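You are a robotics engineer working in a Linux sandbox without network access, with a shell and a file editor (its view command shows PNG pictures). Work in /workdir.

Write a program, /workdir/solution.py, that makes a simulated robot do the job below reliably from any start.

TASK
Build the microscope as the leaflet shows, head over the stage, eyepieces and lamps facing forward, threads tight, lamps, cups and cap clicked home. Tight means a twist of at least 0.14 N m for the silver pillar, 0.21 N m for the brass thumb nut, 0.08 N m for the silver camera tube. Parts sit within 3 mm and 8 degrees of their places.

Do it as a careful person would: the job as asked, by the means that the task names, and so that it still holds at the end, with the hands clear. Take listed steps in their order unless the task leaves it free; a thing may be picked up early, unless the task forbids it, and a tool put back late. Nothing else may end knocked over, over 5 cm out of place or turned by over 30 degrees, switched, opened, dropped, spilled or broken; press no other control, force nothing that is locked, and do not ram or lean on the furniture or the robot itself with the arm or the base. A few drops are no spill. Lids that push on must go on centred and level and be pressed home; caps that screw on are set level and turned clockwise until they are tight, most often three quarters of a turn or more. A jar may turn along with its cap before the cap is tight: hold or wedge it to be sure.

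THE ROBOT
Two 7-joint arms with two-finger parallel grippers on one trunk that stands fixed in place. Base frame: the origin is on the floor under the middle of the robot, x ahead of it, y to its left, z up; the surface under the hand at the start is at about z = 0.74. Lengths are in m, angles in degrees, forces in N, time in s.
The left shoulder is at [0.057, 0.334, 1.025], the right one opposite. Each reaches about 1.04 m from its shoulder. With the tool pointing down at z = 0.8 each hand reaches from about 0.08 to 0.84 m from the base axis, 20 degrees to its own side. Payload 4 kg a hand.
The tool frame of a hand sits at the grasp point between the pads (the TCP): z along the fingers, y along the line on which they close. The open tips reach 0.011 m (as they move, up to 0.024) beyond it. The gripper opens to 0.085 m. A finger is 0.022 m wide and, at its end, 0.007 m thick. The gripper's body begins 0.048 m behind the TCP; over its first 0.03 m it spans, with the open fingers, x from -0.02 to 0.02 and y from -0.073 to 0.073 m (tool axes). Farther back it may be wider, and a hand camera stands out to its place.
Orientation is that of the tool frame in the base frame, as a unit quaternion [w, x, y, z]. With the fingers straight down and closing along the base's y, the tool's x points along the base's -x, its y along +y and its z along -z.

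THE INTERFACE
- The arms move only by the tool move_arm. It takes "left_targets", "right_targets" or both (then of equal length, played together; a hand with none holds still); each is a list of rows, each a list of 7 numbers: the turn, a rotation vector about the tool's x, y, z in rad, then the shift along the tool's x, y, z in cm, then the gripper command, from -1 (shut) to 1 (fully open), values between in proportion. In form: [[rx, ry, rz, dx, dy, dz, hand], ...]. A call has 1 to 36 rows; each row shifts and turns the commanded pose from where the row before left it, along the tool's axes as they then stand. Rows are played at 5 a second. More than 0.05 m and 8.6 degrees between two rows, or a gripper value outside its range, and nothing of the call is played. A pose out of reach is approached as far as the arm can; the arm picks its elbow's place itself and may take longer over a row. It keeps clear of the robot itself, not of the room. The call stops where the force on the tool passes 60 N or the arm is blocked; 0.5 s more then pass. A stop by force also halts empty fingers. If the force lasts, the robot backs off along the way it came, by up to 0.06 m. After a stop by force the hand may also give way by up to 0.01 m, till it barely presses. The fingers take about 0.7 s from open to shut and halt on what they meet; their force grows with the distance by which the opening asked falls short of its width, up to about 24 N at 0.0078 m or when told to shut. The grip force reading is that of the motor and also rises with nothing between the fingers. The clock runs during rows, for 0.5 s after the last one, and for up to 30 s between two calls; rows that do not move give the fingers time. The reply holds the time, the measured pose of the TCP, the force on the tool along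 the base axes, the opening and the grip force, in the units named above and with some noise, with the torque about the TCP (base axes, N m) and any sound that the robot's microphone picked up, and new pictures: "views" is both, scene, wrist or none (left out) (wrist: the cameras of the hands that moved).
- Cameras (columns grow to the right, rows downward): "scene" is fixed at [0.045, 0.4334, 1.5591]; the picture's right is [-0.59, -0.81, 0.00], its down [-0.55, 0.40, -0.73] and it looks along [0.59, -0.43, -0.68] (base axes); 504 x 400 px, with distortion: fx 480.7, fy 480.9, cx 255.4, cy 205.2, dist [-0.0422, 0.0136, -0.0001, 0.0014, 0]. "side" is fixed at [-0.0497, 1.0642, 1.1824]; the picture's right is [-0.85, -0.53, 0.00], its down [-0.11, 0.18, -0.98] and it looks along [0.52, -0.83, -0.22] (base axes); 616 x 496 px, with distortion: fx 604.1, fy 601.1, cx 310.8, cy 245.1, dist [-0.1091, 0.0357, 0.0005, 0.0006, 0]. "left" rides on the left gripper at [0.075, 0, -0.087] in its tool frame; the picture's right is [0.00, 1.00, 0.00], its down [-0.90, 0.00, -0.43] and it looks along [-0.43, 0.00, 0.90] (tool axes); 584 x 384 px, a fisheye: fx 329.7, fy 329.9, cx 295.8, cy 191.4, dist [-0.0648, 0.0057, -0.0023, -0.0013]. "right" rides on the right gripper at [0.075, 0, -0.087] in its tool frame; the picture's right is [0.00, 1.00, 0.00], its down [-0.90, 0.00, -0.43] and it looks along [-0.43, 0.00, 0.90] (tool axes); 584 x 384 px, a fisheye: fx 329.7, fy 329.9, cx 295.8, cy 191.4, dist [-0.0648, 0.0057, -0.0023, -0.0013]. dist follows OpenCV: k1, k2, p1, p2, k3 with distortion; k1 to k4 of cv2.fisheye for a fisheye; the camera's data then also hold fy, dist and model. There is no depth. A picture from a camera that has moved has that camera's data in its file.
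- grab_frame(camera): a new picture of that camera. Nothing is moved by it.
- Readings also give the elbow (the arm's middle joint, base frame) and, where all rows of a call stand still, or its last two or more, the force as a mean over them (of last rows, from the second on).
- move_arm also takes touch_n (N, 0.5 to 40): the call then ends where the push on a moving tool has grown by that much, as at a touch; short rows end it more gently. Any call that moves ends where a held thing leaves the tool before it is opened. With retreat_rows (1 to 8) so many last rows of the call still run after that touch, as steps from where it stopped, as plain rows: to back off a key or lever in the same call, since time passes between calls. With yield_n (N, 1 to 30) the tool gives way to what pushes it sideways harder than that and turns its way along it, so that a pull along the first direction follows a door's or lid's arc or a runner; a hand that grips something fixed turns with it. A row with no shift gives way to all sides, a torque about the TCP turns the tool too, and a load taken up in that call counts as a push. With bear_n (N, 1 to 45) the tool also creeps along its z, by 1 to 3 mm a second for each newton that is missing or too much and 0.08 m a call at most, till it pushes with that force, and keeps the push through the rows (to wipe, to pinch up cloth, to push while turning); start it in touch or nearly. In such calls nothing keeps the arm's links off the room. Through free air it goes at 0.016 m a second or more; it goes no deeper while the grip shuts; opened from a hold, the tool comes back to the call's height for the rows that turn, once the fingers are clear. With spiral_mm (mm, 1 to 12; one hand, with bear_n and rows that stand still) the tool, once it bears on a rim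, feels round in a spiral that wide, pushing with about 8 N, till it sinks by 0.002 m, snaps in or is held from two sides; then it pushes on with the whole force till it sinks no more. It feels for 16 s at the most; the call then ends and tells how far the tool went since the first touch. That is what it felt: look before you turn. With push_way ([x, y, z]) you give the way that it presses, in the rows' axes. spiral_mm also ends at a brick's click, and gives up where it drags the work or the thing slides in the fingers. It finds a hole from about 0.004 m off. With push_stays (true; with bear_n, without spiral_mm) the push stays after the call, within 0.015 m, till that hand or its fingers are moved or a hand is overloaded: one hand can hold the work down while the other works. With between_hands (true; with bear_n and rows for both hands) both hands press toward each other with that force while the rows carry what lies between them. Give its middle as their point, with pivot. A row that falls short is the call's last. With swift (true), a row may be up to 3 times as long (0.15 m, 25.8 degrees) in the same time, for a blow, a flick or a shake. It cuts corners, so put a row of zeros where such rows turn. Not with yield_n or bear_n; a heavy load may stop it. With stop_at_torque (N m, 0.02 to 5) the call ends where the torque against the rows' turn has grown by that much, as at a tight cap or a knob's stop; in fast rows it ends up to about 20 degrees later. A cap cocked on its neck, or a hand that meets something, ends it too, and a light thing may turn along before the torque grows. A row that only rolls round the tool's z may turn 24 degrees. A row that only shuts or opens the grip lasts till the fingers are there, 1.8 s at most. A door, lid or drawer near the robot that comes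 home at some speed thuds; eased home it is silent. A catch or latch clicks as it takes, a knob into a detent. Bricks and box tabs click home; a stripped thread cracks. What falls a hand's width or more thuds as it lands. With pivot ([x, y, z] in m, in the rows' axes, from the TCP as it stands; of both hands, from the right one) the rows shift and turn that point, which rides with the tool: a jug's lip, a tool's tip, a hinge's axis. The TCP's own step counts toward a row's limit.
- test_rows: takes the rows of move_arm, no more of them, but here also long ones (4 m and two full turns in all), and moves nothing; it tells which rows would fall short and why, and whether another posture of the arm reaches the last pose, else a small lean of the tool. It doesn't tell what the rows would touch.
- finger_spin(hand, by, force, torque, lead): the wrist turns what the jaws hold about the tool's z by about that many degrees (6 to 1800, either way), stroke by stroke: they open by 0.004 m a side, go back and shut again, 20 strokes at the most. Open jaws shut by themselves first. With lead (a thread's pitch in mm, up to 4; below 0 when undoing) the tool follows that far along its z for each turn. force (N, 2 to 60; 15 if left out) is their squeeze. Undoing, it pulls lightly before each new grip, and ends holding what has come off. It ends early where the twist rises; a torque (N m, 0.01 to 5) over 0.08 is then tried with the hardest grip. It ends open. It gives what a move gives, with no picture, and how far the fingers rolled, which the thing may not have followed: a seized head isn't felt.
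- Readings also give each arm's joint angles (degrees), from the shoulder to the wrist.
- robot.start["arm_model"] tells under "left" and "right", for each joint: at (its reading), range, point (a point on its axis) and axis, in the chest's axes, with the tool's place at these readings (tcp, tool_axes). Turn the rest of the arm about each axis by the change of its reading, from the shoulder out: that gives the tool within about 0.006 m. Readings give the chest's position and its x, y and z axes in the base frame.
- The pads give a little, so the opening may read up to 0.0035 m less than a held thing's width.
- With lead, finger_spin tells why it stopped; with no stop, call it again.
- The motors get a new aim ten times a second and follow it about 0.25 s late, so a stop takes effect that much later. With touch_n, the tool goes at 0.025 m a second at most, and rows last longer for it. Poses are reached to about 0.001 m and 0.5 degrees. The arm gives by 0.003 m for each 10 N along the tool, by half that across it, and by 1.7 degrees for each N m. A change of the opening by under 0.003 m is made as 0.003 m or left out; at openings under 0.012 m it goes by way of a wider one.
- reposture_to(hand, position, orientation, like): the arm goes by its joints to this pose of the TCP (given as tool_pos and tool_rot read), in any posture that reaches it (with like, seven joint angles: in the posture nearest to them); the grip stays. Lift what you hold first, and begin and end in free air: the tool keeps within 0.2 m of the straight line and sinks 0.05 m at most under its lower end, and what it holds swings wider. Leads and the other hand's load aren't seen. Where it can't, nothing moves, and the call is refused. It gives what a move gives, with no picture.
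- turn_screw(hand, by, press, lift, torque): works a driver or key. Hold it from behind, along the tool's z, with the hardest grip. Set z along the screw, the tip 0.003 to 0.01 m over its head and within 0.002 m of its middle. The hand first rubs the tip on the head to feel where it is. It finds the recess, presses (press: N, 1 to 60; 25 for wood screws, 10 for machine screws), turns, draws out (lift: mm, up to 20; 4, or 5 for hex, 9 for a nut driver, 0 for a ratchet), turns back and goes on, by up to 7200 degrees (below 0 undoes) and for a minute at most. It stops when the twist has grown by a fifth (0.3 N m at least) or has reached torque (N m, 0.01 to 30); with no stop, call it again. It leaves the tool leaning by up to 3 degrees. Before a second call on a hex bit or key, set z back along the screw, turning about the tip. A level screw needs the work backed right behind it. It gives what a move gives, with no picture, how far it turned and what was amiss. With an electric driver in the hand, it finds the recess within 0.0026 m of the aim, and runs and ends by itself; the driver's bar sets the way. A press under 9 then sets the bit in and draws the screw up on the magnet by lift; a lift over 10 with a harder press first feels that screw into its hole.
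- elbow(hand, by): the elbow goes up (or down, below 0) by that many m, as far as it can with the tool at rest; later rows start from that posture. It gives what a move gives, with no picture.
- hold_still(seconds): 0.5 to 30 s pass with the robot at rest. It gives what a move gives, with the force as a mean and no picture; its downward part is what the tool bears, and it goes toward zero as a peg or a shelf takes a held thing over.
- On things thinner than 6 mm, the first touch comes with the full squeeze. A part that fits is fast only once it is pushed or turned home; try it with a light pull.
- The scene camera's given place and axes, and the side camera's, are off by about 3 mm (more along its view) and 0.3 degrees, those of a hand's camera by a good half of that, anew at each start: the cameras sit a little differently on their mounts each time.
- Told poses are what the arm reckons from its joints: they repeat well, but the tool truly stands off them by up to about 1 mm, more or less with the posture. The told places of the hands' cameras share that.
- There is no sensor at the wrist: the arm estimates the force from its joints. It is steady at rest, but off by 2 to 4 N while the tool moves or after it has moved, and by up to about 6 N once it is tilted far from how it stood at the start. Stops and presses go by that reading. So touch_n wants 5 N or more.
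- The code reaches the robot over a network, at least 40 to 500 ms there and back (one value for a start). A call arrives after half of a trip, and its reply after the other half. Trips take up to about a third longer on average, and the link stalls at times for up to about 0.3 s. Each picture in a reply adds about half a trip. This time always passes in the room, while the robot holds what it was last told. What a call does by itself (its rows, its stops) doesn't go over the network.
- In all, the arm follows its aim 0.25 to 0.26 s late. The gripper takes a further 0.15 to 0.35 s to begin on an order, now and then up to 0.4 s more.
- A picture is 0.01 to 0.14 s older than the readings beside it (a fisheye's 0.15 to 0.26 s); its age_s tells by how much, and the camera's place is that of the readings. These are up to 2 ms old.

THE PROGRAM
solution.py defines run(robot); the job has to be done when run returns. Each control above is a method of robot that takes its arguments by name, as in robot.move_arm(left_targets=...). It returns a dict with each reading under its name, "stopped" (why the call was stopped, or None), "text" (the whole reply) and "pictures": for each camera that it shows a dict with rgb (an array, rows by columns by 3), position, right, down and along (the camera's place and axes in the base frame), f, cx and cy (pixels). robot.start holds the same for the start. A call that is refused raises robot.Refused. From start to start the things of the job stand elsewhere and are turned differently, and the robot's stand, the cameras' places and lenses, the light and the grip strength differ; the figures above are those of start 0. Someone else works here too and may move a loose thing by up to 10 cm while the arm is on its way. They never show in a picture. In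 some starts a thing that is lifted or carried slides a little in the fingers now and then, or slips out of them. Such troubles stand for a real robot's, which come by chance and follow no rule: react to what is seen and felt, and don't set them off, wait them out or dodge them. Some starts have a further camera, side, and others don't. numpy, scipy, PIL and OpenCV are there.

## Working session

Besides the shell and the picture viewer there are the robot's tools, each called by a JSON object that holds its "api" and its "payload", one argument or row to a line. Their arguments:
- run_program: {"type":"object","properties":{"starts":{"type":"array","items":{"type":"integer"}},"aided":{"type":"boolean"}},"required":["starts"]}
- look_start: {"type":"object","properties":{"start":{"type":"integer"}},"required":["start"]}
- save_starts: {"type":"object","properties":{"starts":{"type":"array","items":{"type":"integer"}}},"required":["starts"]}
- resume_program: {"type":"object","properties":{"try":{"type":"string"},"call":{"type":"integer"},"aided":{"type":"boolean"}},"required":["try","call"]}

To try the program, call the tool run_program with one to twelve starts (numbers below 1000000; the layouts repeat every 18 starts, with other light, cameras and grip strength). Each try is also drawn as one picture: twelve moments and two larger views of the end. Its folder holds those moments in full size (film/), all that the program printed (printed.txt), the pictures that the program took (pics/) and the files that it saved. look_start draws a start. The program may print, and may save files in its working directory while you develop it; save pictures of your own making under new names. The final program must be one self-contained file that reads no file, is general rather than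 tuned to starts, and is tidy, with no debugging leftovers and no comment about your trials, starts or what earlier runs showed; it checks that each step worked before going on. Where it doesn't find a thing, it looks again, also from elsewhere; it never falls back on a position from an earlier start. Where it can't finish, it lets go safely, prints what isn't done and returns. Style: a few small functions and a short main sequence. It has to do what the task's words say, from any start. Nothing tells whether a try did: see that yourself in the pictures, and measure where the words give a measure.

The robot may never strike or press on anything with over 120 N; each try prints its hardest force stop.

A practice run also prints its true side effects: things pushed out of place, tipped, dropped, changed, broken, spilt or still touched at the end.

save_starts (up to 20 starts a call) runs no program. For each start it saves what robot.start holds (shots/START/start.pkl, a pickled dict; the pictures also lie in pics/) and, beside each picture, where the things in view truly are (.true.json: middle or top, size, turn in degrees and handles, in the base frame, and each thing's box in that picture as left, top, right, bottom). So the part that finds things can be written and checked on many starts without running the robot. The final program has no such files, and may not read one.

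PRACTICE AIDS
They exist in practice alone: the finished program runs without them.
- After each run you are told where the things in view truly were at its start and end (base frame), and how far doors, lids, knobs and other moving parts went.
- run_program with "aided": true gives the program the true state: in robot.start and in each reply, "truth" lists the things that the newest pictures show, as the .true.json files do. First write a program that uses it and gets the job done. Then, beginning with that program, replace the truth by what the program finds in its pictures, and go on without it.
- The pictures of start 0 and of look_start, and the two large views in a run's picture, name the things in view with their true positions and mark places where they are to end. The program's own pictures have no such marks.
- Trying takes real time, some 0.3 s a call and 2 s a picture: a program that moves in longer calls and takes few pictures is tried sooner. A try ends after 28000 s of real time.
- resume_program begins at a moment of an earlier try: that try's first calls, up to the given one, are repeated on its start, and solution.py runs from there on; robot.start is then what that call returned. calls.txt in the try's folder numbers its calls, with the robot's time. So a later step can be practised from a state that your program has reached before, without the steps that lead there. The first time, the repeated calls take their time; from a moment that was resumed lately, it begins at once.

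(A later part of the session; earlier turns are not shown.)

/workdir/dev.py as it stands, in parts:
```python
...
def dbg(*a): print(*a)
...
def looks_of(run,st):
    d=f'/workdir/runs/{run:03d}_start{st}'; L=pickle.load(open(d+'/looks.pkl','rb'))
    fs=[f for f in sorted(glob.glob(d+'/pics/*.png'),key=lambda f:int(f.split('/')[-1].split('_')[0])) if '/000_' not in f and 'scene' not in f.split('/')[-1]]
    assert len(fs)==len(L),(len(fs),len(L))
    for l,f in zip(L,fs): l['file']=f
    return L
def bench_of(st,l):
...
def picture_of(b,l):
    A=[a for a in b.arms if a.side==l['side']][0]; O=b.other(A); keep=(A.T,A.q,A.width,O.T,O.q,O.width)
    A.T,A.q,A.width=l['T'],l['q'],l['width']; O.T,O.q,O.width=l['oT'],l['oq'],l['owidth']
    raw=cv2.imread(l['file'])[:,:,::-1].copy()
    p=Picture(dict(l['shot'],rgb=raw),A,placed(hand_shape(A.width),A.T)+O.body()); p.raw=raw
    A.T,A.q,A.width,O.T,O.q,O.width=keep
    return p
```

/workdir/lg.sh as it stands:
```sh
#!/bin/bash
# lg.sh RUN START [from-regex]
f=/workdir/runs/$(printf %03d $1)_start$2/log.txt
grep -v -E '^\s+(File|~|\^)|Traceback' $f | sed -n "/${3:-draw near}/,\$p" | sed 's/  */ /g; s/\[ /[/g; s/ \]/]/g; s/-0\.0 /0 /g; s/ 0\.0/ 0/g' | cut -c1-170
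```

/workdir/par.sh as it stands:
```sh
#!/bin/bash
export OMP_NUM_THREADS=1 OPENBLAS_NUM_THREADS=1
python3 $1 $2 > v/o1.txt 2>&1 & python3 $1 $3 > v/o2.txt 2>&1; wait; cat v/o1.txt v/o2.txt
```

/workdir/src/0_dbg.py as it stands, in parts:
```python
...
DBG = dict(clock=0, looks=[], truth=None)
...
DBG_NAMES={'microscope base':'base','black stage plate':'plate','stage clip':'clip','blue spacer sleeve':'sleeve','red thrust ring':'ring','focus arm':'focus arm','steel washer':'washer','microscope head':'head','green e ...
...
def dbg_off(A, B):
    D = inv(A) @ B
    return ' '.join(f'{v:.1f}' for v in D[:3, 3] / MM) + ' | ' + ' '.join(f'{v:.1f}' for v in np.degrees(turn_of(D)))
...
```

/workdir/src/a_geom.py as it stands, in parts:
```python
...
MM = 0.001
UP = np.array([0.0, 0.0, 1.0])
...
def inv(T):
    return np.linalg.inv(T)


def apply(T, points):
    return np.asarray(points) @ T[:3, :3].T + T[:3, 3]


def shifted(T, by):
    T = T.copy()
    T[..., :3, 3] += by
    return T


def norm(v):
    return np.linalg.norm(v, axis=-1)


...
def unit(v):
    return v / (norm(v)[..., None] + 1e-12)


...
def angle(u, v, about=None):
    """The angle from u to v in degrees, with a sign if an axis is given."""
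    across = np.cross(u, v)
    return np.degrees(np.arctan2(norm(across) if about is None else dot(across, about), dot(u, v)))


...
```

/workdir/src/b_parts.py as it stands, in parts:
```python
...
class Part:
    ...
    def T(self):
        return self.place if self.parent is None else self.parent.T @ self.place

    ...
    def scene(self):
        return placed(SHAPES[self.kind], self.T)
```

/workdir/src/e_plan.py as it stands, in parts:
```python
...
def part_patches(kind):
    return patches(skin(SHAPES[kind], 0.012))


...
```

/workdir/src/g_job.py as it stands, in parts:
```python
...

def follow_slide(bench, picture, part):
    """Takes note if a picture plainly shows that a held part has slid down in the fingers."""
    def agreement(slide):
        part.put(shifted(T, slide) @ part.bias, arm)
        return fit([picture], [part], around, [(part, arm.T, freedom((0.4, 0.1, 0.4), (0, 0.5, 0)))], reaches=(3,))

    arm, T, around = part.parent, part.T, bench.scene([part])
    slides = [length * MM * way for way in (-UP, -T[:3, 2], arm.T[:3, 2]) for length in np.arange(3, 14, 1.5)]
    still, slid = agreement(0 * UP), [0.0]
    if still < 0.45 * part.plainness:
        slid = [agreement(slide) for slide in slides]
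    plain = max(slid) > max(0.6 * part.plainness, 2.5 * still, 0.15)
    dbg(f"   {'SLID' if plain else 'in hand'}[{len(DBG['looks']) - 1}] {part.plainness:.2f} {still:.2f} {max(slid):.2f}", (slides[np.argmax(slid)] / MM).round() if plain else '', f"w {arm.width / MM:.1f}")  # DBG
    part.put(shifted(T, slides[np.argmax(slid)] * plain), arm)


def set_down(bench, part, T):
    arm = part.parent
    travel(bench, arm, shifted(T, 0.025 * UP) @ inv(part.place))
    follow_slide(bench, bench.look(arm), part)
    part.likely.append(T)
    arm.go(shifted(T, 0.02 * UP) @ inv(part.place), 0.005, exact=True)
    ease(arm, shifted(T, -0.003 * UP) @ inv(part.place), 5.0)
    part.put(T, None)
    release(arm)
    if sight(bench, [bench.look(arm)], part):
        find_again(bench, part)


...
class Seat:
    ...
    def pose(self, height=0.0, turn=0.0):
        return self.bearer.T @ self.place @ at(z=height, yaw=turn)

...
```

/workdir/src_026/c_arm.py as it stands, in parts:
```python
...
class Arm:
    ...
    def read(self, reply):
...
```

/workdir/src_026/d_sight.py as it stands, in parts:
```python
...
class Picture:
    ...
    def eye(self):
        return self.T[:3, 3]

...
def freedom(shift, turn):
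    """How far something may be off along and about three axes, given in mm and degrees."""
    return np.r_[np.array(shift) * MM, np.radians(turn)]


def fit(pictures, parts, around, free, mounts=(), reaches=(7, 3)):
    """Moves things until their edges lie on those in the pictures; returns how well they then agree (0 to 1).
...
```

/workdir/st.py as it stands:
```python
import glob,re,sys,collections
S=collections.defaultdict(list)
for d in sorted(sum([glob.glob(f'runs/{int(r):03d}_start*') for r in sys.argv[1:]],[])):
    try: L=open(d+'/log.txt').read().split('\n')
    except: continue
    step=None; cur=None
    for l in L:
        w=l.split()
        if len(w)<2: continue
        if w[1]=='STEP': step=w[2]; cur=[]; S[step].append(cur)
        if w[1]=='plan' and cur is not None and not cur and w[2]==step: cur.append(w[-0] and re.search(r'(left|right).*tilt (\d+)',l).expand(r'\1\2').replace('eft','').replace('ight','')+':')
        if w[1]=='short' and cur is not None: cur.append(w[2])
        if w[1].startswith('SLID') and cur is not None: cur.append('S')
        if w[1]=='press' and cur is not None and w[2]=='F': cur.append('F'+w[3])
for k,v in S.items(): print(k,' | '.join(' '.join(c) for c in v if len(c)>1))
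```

```bash
cd /workdir && tail -n 32 runs/027_start110/log.txt | cut -c1-150 | head -24; echo ....; grep -n "head " runs/027_start117/log.txt | tail -3; tail -n 30 runs/027_start117/log.txt | cut -c1-150 | head -16; python3 st.py 25 26 27 | tail -40
```

```text
1958    sight[143] head 0.46 0.26 : 0.1 -0.1 0.0 | 0.0 0.0 0.0
1958    sight[143] head 0.46 0.26 : 0.0 -0.0 -0.0 | 0.0 0.0 0.0
1958 head 0.1 -0.5 -0.0 | 0.0 0.0 -1.0 3 (wall 2647 cpu 123)
1958    sight[143] clip 0.46 0.28 : 0.0 -0.0 -0.0 | 0.0 0.0 -0.1
1958    clip [0.554 0.112 0.762] -166 tilt 0 [0.37 0.3  0.29]
1958 TROUBLE no hand can turn the clip
2017    sight[146] head 0.47 0.27 : -0.1 -0.0 -0.0 | 0.0 0.0 0.0
2017    sight[146] head 0.47 0.27 : -0.0 0.0 -0.0 | 0.0 0.0 -0.0
2017 head -0.2 -0.4 -0.0 | 0.0 0.0 -1.0 3 (wall 2696 cpu 131)
2017    sight[146] clip 0.47 0.32 : 0.0 0.0 -0.0 | 0.0 0.0 -0.2
2017    clip [0.554 0.112 0.762] -164 tilt 0 [0.37 0.33 0.27]
2017 TROUBLE no hand can turn the clip
2074    sight[149] head 0.47 0.26 : 0.1 0.1 -0.0 | 0.0 0.0 -0.1
2074    sight[149] head 0.47 0.26 : -0.0 -0.0 -0.0 | 0.0 0.0 -0.0
2074 head 0.0 -0.3 -0.0 | 0.0 0.0 -1.0 3 (wall 2749 cpu 139)
2074    sight[149] clip 0.47 0.20 : 0.0 -0.0 -0.0 | 0.0 0.0 -0.0
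2074    clip [0.554 0.112 0.762] -159 tilt 0 [0.29 0.29 0.27]
2074 TROUBLE no hand can turn the clip
2106    TRUTH[150] clip in [ -1   6   0   0 -18]
2133    sight[152] head 0.46 0.26 : -0.2 -0.2 0.0 | 0.0 0.0 0.0
2133    sight[152] head 0.46 0.26 : 0.0 -0.0 -0.0 | 0.0 0.0 0.0
2133 head 0.1 -0.3 -0.0 | 0.0 0.0 -1.0 3 (wall 2800 cpu 147)
2133    sight[152] clip 0.46 0.15 : 0.0 -0.0 0.0 | 0.0 0.0 -0.3
2133    clip [0.554 0.112 0.762] -164 tilt 0 [0.3  0.28 0.24]
....
369:1880    sight[154] head 0.39 0.23 : -0.2 0.2 -0.0 | 0.0 0.0 -0.2
370:1880    sight[154] head 0.39 0.23 : -0.0 0.0 -0.0 | 0.0 0.0 -0.0
371:1880 head -0.2 1.0 -0.0 | 0.0 0.0 0.5 3 (wall 2717 cpu 134)
1732    clip [ 0.485 -0.02   0.762] 175 tilt 0 [0.74 0.74 0.73]
1732    sight[145] clip 0.41 0.76 : -0.0 -0.0 -0.0 | 0.0 0.0 8.1
1732    clip [ 0.482 -0.06   0.762] 167 tilt 0 [0.48 0.41 0.37]
1732 TROUBLE no hand can turn the clip
1757    TRUTH[146] clip in [ 0 -2  0  0  8]
1778    sight[148] head 0.38 0.21 : 0.1 0.0 -0.0 | 0.0 0.0 -0.1
1778    sight[148] head 0.38 0.20 : 0.2 -0.0 -0.0 | 0.0 0.0 0.0
1778 head 0.3 1.0 -0.0 | 0.0 0.0 0.7 3 (wall 2612 cpu 118)
1778    sight[148] clip 0.38 0.00 : 0.0 -0.0 -0.0 | 0.0 0.0 -0.1
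1778    clip [ 0.485 -0.02   0.762] 175 tilt 0 [0.75 0.72 0.7 ]
1778    sight[148] clip 0.38 0.78 : -0.0 -0.0 -0.0 | 0.0 0.0 0.0
1778    clip [ 0.482 -0.06   0.762] 164 tilt 0 [0.41 0.3  0.3 ]
1778 TROUBLE no hand can turn the clip
1806    TRUTH[149] clip in [ 0 -4  0  0 11]
1827    sight[151] head 0.37 0.22 : -0.1 -0.1 -0.0 | 0.0 0.0 0.1
1827    sight[151] head 0.37 0.22 : -0.0 0.0 -0.0 | 0.0 0.0 0.0
plate r0: 1.2 | r0: S -3.3 | r0: S -3.4 | r0: S -3.2 | r0: 0.6 | r0: 1.1 | r0: 0.8 | r0: 0.9 | r0: 0.7 | r0: 0.4 | r0: 1.1 | r0: 1.1 | r0: 1.1 | r0: 1.1
clip r0: S -2.6 | r0: 12.8 -0.4 | r15: -0.5 | r0: 0.1 | r15: 0.7 | r0: 0.2 | r15: S 8.0 -4.9 | r15: S S -8.3 | r15: 11.4 -0.5 | r15: -0.1 | r15: S -0.5 | r15: 0.7 | r15: 0.5 | r15: -0.2 | r15: 12.6 -0.3 | r15: 0.3 | r15: 0.8 | r15: 10.6 -0.7 | r15: 0.3 | r15: 11.2 -1.6 | r0: 0.4 | r0: -0.6 | r15: -0.7 | r15: 12.8 -0.2 | r15: S 2.6 | r0: 0.1 | r15: S 0.6 | r0: -0.2
pillar l30: S -2.4 | r30: S 4.6 S 6.7 -0.8 | l15: 0.4 | l15: 0.8 | l15: 1.1 | l15: -0.2 | l30: 0.4 | l15: 0.3 | l15: 0.3 | l15: -0.0 | r15: 0.2 | l30: 7.3 6.6 S 2.7 | l15: -0.1 | l15: -0.6
lamp r45: 1.8 | r45: S -2.8 | r45: 1.9 | r45: 2.1 | l45: 0.6 | r45: 2.6 | l45: 1.4 | r45: 1.1 | r15: 1.6 | r45: 2.0 | r15: 1.6 | r45: 1.6 | r45: 1.8 | r45: 1.8 | r45: 1.2 | r45: 1.8 | l45: 1.8 F5 F11 F15 F19 | r45: 1.6 F4 F8 F11 F16 F20 | r15: 1.7 F4 F8 F10 F13 F15 F17 | r45: 1.5 F5 F8 F11 F16 F19 | r45: 1.4 F4 F10 F13 F18 | r45: 1.3 F10 F14 F18 | r15: 1.4 F4 F10 F12 F15 F20 | r0: 1.2 F6 F12 F15 F16 | r15: 8.4 -4.4 F8 F11 F6 F8 F11 F14 F9 F9 F7 F6 F6 F7
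sleeve l45: 147.5 16.5 0.3 | r45: -0.9 | l45: 0.1 | 148.1 0.6 | l45: 146.8 -0.2 | l45: 0.2 | r45: 0.4 | l45: 5.7 | l45: 0.1 | l45: 16.2 0.7 | l45: -0.4
ring r0: 4.1 -3.8 | r0: -1.1 | l20: -1.5 | l20: -1.6 | r10: 2.5 | r10: 31.6 0.1 | r0: -1.7 | r0: -0.4 | r10: 1.0 | r20: 0.3 | r0: -1.6
focus r15: 45.7 -0.8 | r15: -0.5 | l0: S S 15.4 -1.3 | l0: 0.4 | l0: 46.1 -0.8 | l15: 47.3 0.6 | l0: -0.0 | l0: 1.2 | l0: 0.6 | l0: 0.4
washer r0: -0.1 | r0: -0.6 | r20: 0.8 | r20: -0.5 | l10: 0.2 | r0: -0.5 | r0: -0.3 | r10: -0.8 | r10: 0.9 | r0: 0.0
nut r0: -0.0 | r0: 18.0 0.6 | r30: 19.2 1.1 | l15: -0.1 | l0: 0.4 | r0: 0.4 | r0: 0.8 | l15: 1.1 | r15: 0.7 | r0: -0.0
cap r0: 1.1 | r0: 2.1 | l15: 1.5 | r15: S 4.6 3.0 | r15: 0.9 | r15: 1.4 | r0: 2.4 | r15: 1.6 F3 F6 F8 F11 | r15: 1.5 F8 F10 | r15: 1.6 F6 F11 F13
head l0: S 49.7 1.7 | l75: 47.4 0.9 | l0: S 47.9 1.4 | l0: S 47.7 0.9 | l0: 0.7 | l0: 0.5 | l0: 0.6 | l0: 0.0 | l0: 46.7 -0.7 | l0: 46.7 -0.4
tube r15: S 7.7 3.5 1.7 | r15: S 8.8 S 6.6 5.2 | l15: 4.3 0.6 | l15: S 9.2 S -1.6 | l30: 12.8 11.5 10.4 | r15: 1.4 | r15: 0.7 | r15: 1.2 | r30: 4.6 0.5
camera r45: 0.6 | r15: -0.1 | r15: -0.2 | r30: -1.5 | r0: -0.3
eyepiece r15: -0.1 | r30: 2.9 | r15: 20.3 3.2 | r15: 22.5 12.2 2.8 | r30: -0.2 | r30: -1.2 | r15: -0.2 | r15: -1.1 | r30: 0.0 | r45: -0.2
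cup r15: -2.1 | r15: 4.3 -1.2 F17 F19 | r15: -0.4 F11 F15 F19 F22 | r15: -0.5 F8 F12 F16 F16 | r15: -0.0 F10 F13 F18 F20 | r30: 0.4 F6 F11 F15 F17 | r30: 1.2 F7 F12 F17 F20
```

```bash
cd /workdir && ./lg.sh 27 118 "STEP clip" | grep -v '!' | sed -n 1,62p | cut -c1-120; echo; grep -h "press F" runs/027_start11[037]/log.txt | awk '{printf "%s/%s ", $4,$7}'
```

```text
297 STEP clip (wall 297 cpu 37)
297 plan clip right cost 0.7 tilt 15 z [0.22 0.13 -0.97] x [0.84 0.48 0.26]
303 sight[34] clip 0.58 0.56 : 0.9 0.1 0 | 0 0 -0.3
306 sight[35] clip 0.56 0.44 : 0.5 0.3 0 | 0 0 -0.5
316 grasp w 12.7 of 12.8 F [2.1 1.5 0.5]
316 TRUTH[36] clip held [2 -2 -1 0 5]
326 TRUTH[37] clip held [2 -1 0 0 2]
326 SLID[37] 0.14 05 0.31 [3. 2. -13.] w 12.7
326 sight[37] base 0.59 0.62 : 0.2 0.2 0 | 0 0 -0.1
334 short 0.6 0 -0.5 0.6 | 0.2 -0.2 -0.0
337 TRUTH[38] clip in [-7 -3 8 16 2]
337 sight[38] clip 0.52 0.39 : -0.2 -0.1 0 | 0 0 3.7
337 clip [0.574 062 0.762] -172 tilt 0 [0.45 0.44 0.4]
337 seated 0 0 0 | 0 0 3.6
337 STEP clip (wall 331 cpu 39)
337 plan clip right cost 0.8 tilt 0 z [0. -0. -1.] x [-0.47 0.88 -0.]
344 TRUTH[39] clip in [-7 -2 8 16 -2]
344 sight[39] clip 0.50 0.56 : -0.1 -0.1 0 | 0 0 1.2
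349 sight[40] clip 0.54 0.54 : -0.2 -0.1 0 | 0 0 0.2
359 grasp w 12.7 of 12.8 F [3.1 -0.5 0.4]
369 in hand[42] 0.50 0.34 00 w 12.7
369 sight[42] base 0.45 0.72 : 0 -0.4 0 | 0 0 0.1
377 short -0.2 0.3 0.4 -0.2 | -0.2 0 0.1
380 sight[43] clip 0.49 0.57 : -0.1 0 0 | 0 0 0.5
380 clip [0.577 023 0.762] -175 tilt 0 [0.64 0.64 0.63]
380 seated 0 0 0 | 0 0 0.6
380 STEP pillar (wall 368 cpu 40)
380 plan pillar left cost 0.5 tilt 15 z [0.25 -0.07 -0.97] x [0.93 -0.25 0.26]
393 sight[44] pillar 0.43 0.25 : 0.1 0.5 0 | 0 0 -0.0
397 sight[45] pillar 0.49 0.30 : -0.3 -0.1 0 | 0 0 -0.0
407 grasp w 24.7 of 25.0 F [1.4 -0.9 0.9]
417 in hand[47] 0.38 0.44 00 w 24.7
417 sight[47] base 0.69 0.77 : -0.1 0.7 0 | 0 0 -0.1
425 short -0.6 0.4 0.5 -0.6 | 0.2 0.1 -0.1
428 sight[48] pillar 0.71 0.35 : 0.3 -0.1 0 | 0 0 0.1
428 pillar [0.643 047 0.776] 124 tilt 0 [0.42]
428 seated 0 0 6.0 | 0 0 -60.0
428 plan pillar left cost 0.5 tilt 0 z [-0. 0. -1.] x [0.76 -0.65 -0.]
434 sight[49] pillar 0.64 0.53 : -0.4 0.2 0 | 0 0 -0.1
437 TRUTH[50] clip in [-8 -2 8 16 1]
437 sight[50] pillar 0.62 0.47 : 0.1 0 0 | 0 0 -0.0
507 spin 720.0 z 912.3
568 spin 720.0 z 910.9
580 spin 2.0 the twist at the wrist rose to z 910.9
583 sight[51] pillar 0.62 0.51 : 0.2 0 0 | 0 0 0
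583 pillar [0.643 047 0.77] -176 tilt 0 [0.55]
583 STEP lamp (wall 538 cpu 42)
583 plan lamp right cost 4.7 tilt 15 z [0.26 01 -0.97] x [0.97 03 0.26]
594 sight[52] lamp 0.60 0.65 : 0.1 0.1 0 | 0 0 -1.6
597 sight[53] lamp 0.58 0.60 : 0 0.2 0 | 0 0 -0.1
608 grasp w 17.5 of 17.6 F [1.4 1.2 0.9]
618 TRUTH[55] lamp held [-2 2 2 4 3]
618 in hand[55] 0.51 04 06 w 17.5
618 sight[55] base 0.47 0.68 : 0.4 -0.7 0 | 0 0 0.2
624 TRUTH[56] clip in [-7 -1 8 16 -3]
624 in hand[56] 0.51 03 07 w 17.5
624 short 8.4 -0.2 -0.1 8.4 | -0.1 0.1 0.3
644 short -4.4 2.9 -0.4 -4.4 | -0.2 0.7 2.1
645 press F 8 3.3 -0.6 -4.4 | -0.2 0.4 2.6
646 press F 11 3.5 -2.8 -6.4 | -0.6 0.8 2.6
647 press F 6 5.9 -4.3 -13.8 | -0.6 0.2 2.9
648 press F 8 6.0 -4.2 -14.0 | -0.7 0.2 2.9

5/1.8 11/1.7 15/1.5 19/0.6 4/1.4 8/1.4 11/1.3 16/1.3 20/0.4 3/1.5 6/1.4 8/1.4 11/0.2 17/-1.4 19/-2.4 11/-0.5 15/-0.6 19/-0.8 22/-1.8 4/1.6 8/1.6 10/1.5 13/1.4 15/1.3 17/0.1 5/1.4 8/1.4 11/1.3 16/1.2 19/0.4 8/1.4 10/0.5 8/-0.6 12/-0.9 16/-1.1 16/-2.1 10/-0.2 13/-0.4 18/-0.6 20/-1.5 4/1.3 10/1.2 12/0.9 15/0.9 20/-0.3 6/1.1 12/1.0 15/0.9 16/0.0 6/1.5 11/1.4 13/0.6 6/0.3 11/0.0 15/-0.1 17/-1.3 7/1.0 12/0.7 17/0.5 20/-1.0 
```

```bash
cd /workdir && cp -r src src_027 && python3 - <<'E'
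import re
p='src/g_job.py'; s=open(p).read()
a=s.index('def follow_slide'); b=s.index('def set_down')
s=s[:a]+'''def follow_slide(bench, picture, part):
    """Takes note if a picture plainly shows that a held part has slid down or swung in the fingers."""
    def agreement(guess):
        part.place = guess @ part.bias
        return fit([picture], [part], around, [(part, arm.T, freedom((0.4, 0.1, 0.4), (0, 0.5, 0)))], reaches=(3,))

    arm, place, around = part.parent, part.place, bench.scene([part])
    still = agreement(place)
    slid = [0]  # DBG
    if part.plainness > 0.25 and still < 0.45 * part.plainness:
        ways = np.unique(np.round(unit(np.array([arm.T[2, :3], place[:3, 2]]) * [1, 0, 1]), 1), axis=0)
        guesses = [shifted(pose(pitch=swing) @ place, -length * MM * way)
                   for way in ways for length in np.arange(0, 14, 1.5) for swing in np.arange(-9, 10, 1.5)]
        slid = [agreement(guess) for guess in guesses]
        if max(slid) > max(0.6 * part.plainness, 2.5 * still):
            dbg("   SLID", dbg_off(np.eye(4), guesses[np.argmax(slid)] @ inv(place)))  # DBG
            place = guesses[np.argmax(slid)]
    dbg(f"   in hand[{len(DBG['looks']) - 1}] {part.plainness:.2f} {still:.2f} {max(slid):.2f} w {arm.width / MM:.1f}")  # DBG
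    part.place = place


'''+s[b:]
open(p,'w').write(s)
E
cat > t30.py <<'E'
import dev; from dev import *
G=dev.__dict__
def truth_d(l,part,T):
    pts=part_patches(part.kind).reshape(-1,3); mid=(pts.min(0)+pts.max(0))/2
    c=[t for t in l['truth'] or [] if DBG_NAMES.get(t['name'])==part.kind]
    if not c: return None
    t=min(c,key=lambda t:norm(t['centre']-apply(T,mid)))
    return np.r_[(t['centre']-apply(T,mid))/MM,t.get('tilt',0)-angle(T[:3,2],UP)].round(1)
for src in sys.argv[1:]:
    run,st=map(int,src.split(':'))
    try: L=looks_of(run,st)
    except Exception as e: print(src,'skip',e); continue
    prev=None; n=0
    for i,l in enumerate(L):
        held=[k for k,p in enumerate(l['parts']) if p[2]==l['side']]
        if not held: prev=None; continue
        b,A=bench_of(st,l); part=b.parts[held[0]]; pic=picture_of(b,l)
        if prev is None or prev[0]!=held[0]:
            g=part.place; pl=fit([pic],[part],b.scene([part]),[(part,A.T,freedom((1,.3,1),(.3,1,.3)))],reaches=(6,3))
            prev=(held[0],g,pl,inv(g)@part.place); first=True; d0=truth_d(l,part,A.T@g); continue
        if not first: continue
        first=False; n+=1
        _,part.place,part.plainness,part.bias=prev; msg=[]; G['dbg']=lambda *a:msg.append(' '.join(map(str,a)).strip())
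        d1=truth_d(l,part,part.T); t0=time.process_time(); follow_slide(b,pic,part); d2=truth_d(l,part,part.T)
        moved=d1 is not None and d0 is not None and (abs(d1[2]-d0[2])>1.8 or abs(d1[3]-d0[3])>1.8 or norm(d1[:3])>norm(d0[:3])+2.5)
        if len(msg)>1 or moved or float(msg[-1].split()[4])>0: print(src,i,part.kind,' '.join(msg).replace('in hand[-1]',';'),'| d0',d0,'d1',d1,'d2',d2 if len(msg)>1 else '',f'{time.process_time()-t0:.1f}s',flush=True)
    print(src,'n',n)
E
ls runs | grep -E '^02[567]' | tr '\n' ' '; ./par.sh t30.py "25:101 25:102 25:103 25:104 27:110 27:113 27:115" "26:105 26:106 26:107 26:108 27:117 27:118 27:114" | sed 's/  */ /g; s/\[ /[/g'
```

```text
025_start101 025_start102 025_start103 025_start104 026_start105 026_start106 026_start107 026_start108 027_start109 027_start110 027_start111 027_start112 027_start113 027_start114 027_start115 027_start116 027_start117 027_start118 25:101 51 lamp SLID -4.2 -0.0 4.2 | -0.0 3.0 0.0 ; 0.47 0.14 0.41 w 22.1 | d0 [0.3 0.1 0.2 -0.4] d1 [-1.6 0.8 -1.1 3.9] d2 [-1.1 0.3 4.7 1. ] 1.3s
25:101 93 head SLID 0.0 -0.0 7.5 | 0.0 0.0 0.0 ; 0.27 0.05 0.24 w 55.9 | d0 [0.2 -0.1 -0.5 -0.4] d1 [0.5 0.4 -7.6 -0.2] d2 [0.5 0.4 -0.1 -0.2] 2.7s
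25:101 99 tube ; 0.43 0.17 0.32 w 28.8 | d0 None d1 None d2 1.5s
25:101 n 16
25:102 n 15
25:103 n 14
25:104 60 sleeve ; 0.42 0.53 0.00 w 32.9 | d0 [-0.2 -0.8 0.8 -0.2] d1 [-1.1 -1.2 -1.1 0.6] d2 0.0s
25:104 116 tube ; 0.40 0.15 0.18 w 29.6 | d0 None d1 None d2 1.0s
25:104 n 14
27:110 22 tube ; 0.45 0.12 0.22 w 29.9 | d0 None d1 None d2 0.5s
27:110 n 20
27:113 117 camera SLID 6.0 0.0 10.8 | -0.0 9.0 -0.0 ; 0.42 0.10 0.44 w 44.1 | d0 [-0.2 0.2 0.4 -0.3] d1 [-0.7 0.6 0.8 0.5] d2 [-1.3 4. 13.7 -8.1] 0.7s
27:113 n 20
27:115 26 tube ; 0.40 0.14 0.24 w 29.3 | d0 None d1 None d2 0.8s
27:115 n 6
26:105 123 tube ; 0.38 0.12 0.28 w 28.8 | d0 None d1 None d2 1.0s
26:105 132 tube ; 0.33 0.14 0.21 w 28.8 | d0 None d1 None d2 0.9s
26:105 150 eyepiece ; 0.47 0.19 0.35 w 28.8 | d0 [0.4 1.3 -0.2 -0.3] d1 [1.4 0.5 -2.9 -0.1] d2 3.0s
26:105 156 eyepiece SLID -1.3 -0.0 4.5 | 0.0 3.0 -0.0 ; 0.26 0.07 0.21 w 28.8 | d0 [1.3 0.4 -2.2 -0.5] d1 [-1.8 1.5 -3.9 -14.1] d2 [-3.4 1.1 0.4 -11.3] 3.2s
26:105 n 22
26:106 43 clip SLID -4.1 0.0 13.5 | 0.0 1.5 0.0 ; 0.26 0.08 0.35 w 12.8 | d0 [1. -2.8 -0.3 1.8] d1 [1.3 -3. -0.2 1.8] d2 [1.1 -3.2 14.3 0.7] 0.9s
26:106 n 9
26:107 119 tube ; 0.28 0.01 0.09 w 68.4 | d0 None d1 None d2 1.3s
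26:107 n 15
26:108 105 tube ; 0.39 0.06 0.14 w 68.8 | d0 None d1 None d2 1.7s
26:108 n 14
27:117 24 clip SLID -3.6 -0.0 12.0 | -0.0 3.0 0.0 ; 0.29 0.08 0.30 w 12.7 | d0 [0.7 -2.2 -0.4 2.6] d1 [0.7 -2.6 -1. 2.7] d2 [-0.3 -3.1 12.2 -0.1] 0.9s
27:117 31 clip ; 0.38 0.17 0.23 w 12.7 | d0 [-0.1 0.5 -0.6 -0.3] d1 [-0.6 0.5 -0.2 -0.3] d2 0.7s
27:117 125 eyepiece ; 0.34 0.35 0.00 w 28.9 | d0 [-2.3 -0.1 -0.5 -0.3] d1 [1.5 -0.1 1.5 -0.4] d2 0.0s
27:117 n 19
27:118 27 tube ; 0.55 0.10 0.19 w 29.3 | d0 None d1 None d2 0.5s
27:118 55 lamp ; 0.51 0.04 0.17 w 17.5 | d0 [-1.1 -1.1 -0.2 -0.2] d1 [-1.9 1.5 2.1 3.8] d2 1.1s
27:118 n 22
27:114 46 clip ; 0.28 0.09 0.15 w 12.7 | d0 [0.4 0.6 0.2 -0.5] d1 [-0.7 -1.2 0.2 0.9] d2 0.6s
27:114 105 sleeve ; 0.64 0.43 0.00 w 32.8 | d0 [0.6 1.8 1.2 0. ] d1 [0.2 2.4 -24.9 -0.5] d2 0.0s
27:114 129 sleeve ; 0.64 0.50 0.00 w 32.8 | d0 [0.9 -1.1 0.6 -1.2] d1 [0.1 -1.7 -2.3 0.6] d2 0.0s
27:114 n 13
```

```bash
cd /workdir && grep -n -B9 -A14 "in hand\[105\]" runs/027_start114/log.txt | cut -d- -f2- | sed 's/  */ /g' | cut -c1-140; grep -n -B6 -A12 "\[156\]" runs/026_start105/log.txt | sed 's/  */ /g' | cut -c1-140 | head -30
```

```text
1019 way r risk 1.25 legs [2, 13, 2] hand 15/15@17/15 link 28/28@0/28 strain 0.1
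1031 base [ 0.552 -0.137 0.74 ] 2 tilt 0 [0.59 0.59 0.07]
1031 STEP sleeve (wall 991 cpu 109)
1031 plan sleeve left cost 2.3 tilt 45 z [-0.28 -0.65 -0.71] x [ 0.3 0.64 -0.7 ]
1031 way r risk 1.23 legs [1, 7, 8, 1] hand 15/15@0/30 link 28/28@0/30 strain 0.1
1053 sight[102] sleeve 0.58 0.58 : 3.0 1.8 -0.0 | -0.0 0.0 0.7
1055 sight[103] sleeve 0.56 0.52 : 0.2 -0.0 0.0 | -0.0 0.0 1.6
1064 grasp w 33.6 of 34.0 F [-0.3 1. -1.8]
1073 TRUTH[105] sleeve held [ 0 2 -25 0 0]
188:1073 in hand[105] 0.64 0.43 0.00 w 32.8
1073 sight[105] base 0.52 0.00 : 0.1 0.0 0.0 | 0.0 0.0 0.4
1073 TROUBLE the base is not where it was
1089 in hand[106] 0.64 0.47 0.00 w 32.8
1096 TRUTH[107] sleeve loose [ 0 3 0 -1 0]
1096 sight[107] sleeve 0.56 0.56 : -0.5 -1.5 0.0 | -0.0 0.0 1.4
1096 find_again base [ 0.552 -0.137 0.74 ] (wall 1048 cpu 116)
1114 base [ 0.552 -0.137 0.74 ] 2 tilt 0 [0.7 0.7 0.18]
1114 way r risk 1.25 legs [18, 2] hand 30/9@19/9 link 30/28@20/28 strain 0.1
1130 way r risk 1.25 legs [2, 13, 2] hand 15/15@17/15 link 28/28@17/28 strain 0.1
1143 base [ 0.552 -0.136 0.74 ] 2 tilt 0 [0.6 0.6 0.07]
1143 STEP sleeve (wall 1097 cpu 129)
1143 plan sleeve left cost 2.3 tilt 45 z [-0.23 -0.66 -0.71] x [ 0.25 0.67 -0.7 ]
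1143 way r risk 1.22 legs [1, 7, 8, 1] hand 15/15@0/30 link 28/28@0/30 strain 0.1
1162 sight[114] sleeve 0.63 0.62 : -0.0 -0.1 0.0 | -0.0 0.0 1.1
354-2005 STEP eyepiece
355-2005 plan eyepiece right cost 1.0 tilt 15 z [ 0.36 0.07 -0.93] x [-0.91 0.25 -0.33]
356-2027 sight[153] eyepiece 0.50 0.68 : 0.8 0.6 -0.7 | 0.9 0.3 1.3 : -0.2 -0.0 -0.0 | 0.0 -0.0 -0.0
357-2031 sight[154] eyepiece 0.49 0.56 : -0.2 -0.1 0.1 | -0.1 -0.0 -0.1 : -0.5 0.0 0.2 | -0.0 0.0 -0.0
358-2042 grasp w 28.8 of 28.8 F [1.6 0.4 1.8]
359-2042 TRUTH[155] eyepiece held [ 1 0 -2 -1 0]
360:2048 TRUTH[156] eyepiece held [ -2 1 -4 -14 0]
361:2048 in hand[156] 0.26 0.07 0.17 w 28.8
362:2048 sight[156] head 0.51 0.15 : -0.2 1.5 -0.0 | 0.0 0.0 -0.6 : -0.0 -0.0 0.3 | 0.0 0.0 -0.7
363-2055 TRUTH[157] camera in [0 4 3 0 0]
364-2055 in hand[157] 0.26 0.10 0.16 w 28.8
365-2055 short 22.5 0.3 -0.1 22.5 | -0.2 0.1 0.3
366-2068 ! r the right tool went since the first touch: [0.0136, -0.0027, -0.0028] stopped in row 5 (right hand): it sank and bears again, o
367-2069 in hand[158] 0.26 0.09 0.17 w 28.8
368-2069 short 12.2 10.0 1.4 12.2 | 0.4 0.3 0.1
369-2078 ! r the right tool went since the first touch: [-0.0005, 0.0001, -0.008] stopped in row 5 (right hand): it sank and bears again, or
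370-2080 short 2.8 5.7 0.6 2.8 | 0.8 -0.1 0.8
371-2083 TRUTH[159] eyepiece loose [2 0 2 0 0]
372-2083 sight[159] eyepiece 0.46 0.58 : 2.5 0.9 -1.8 | 2.6 0.8 3.9 : 0.4 0.6 1.7 | 0.0 -0.0 0.0
373-2083 seated -0.5 -0.5 1.7 | 0.0 0.0 163.8
374-2083 STEP cup
```

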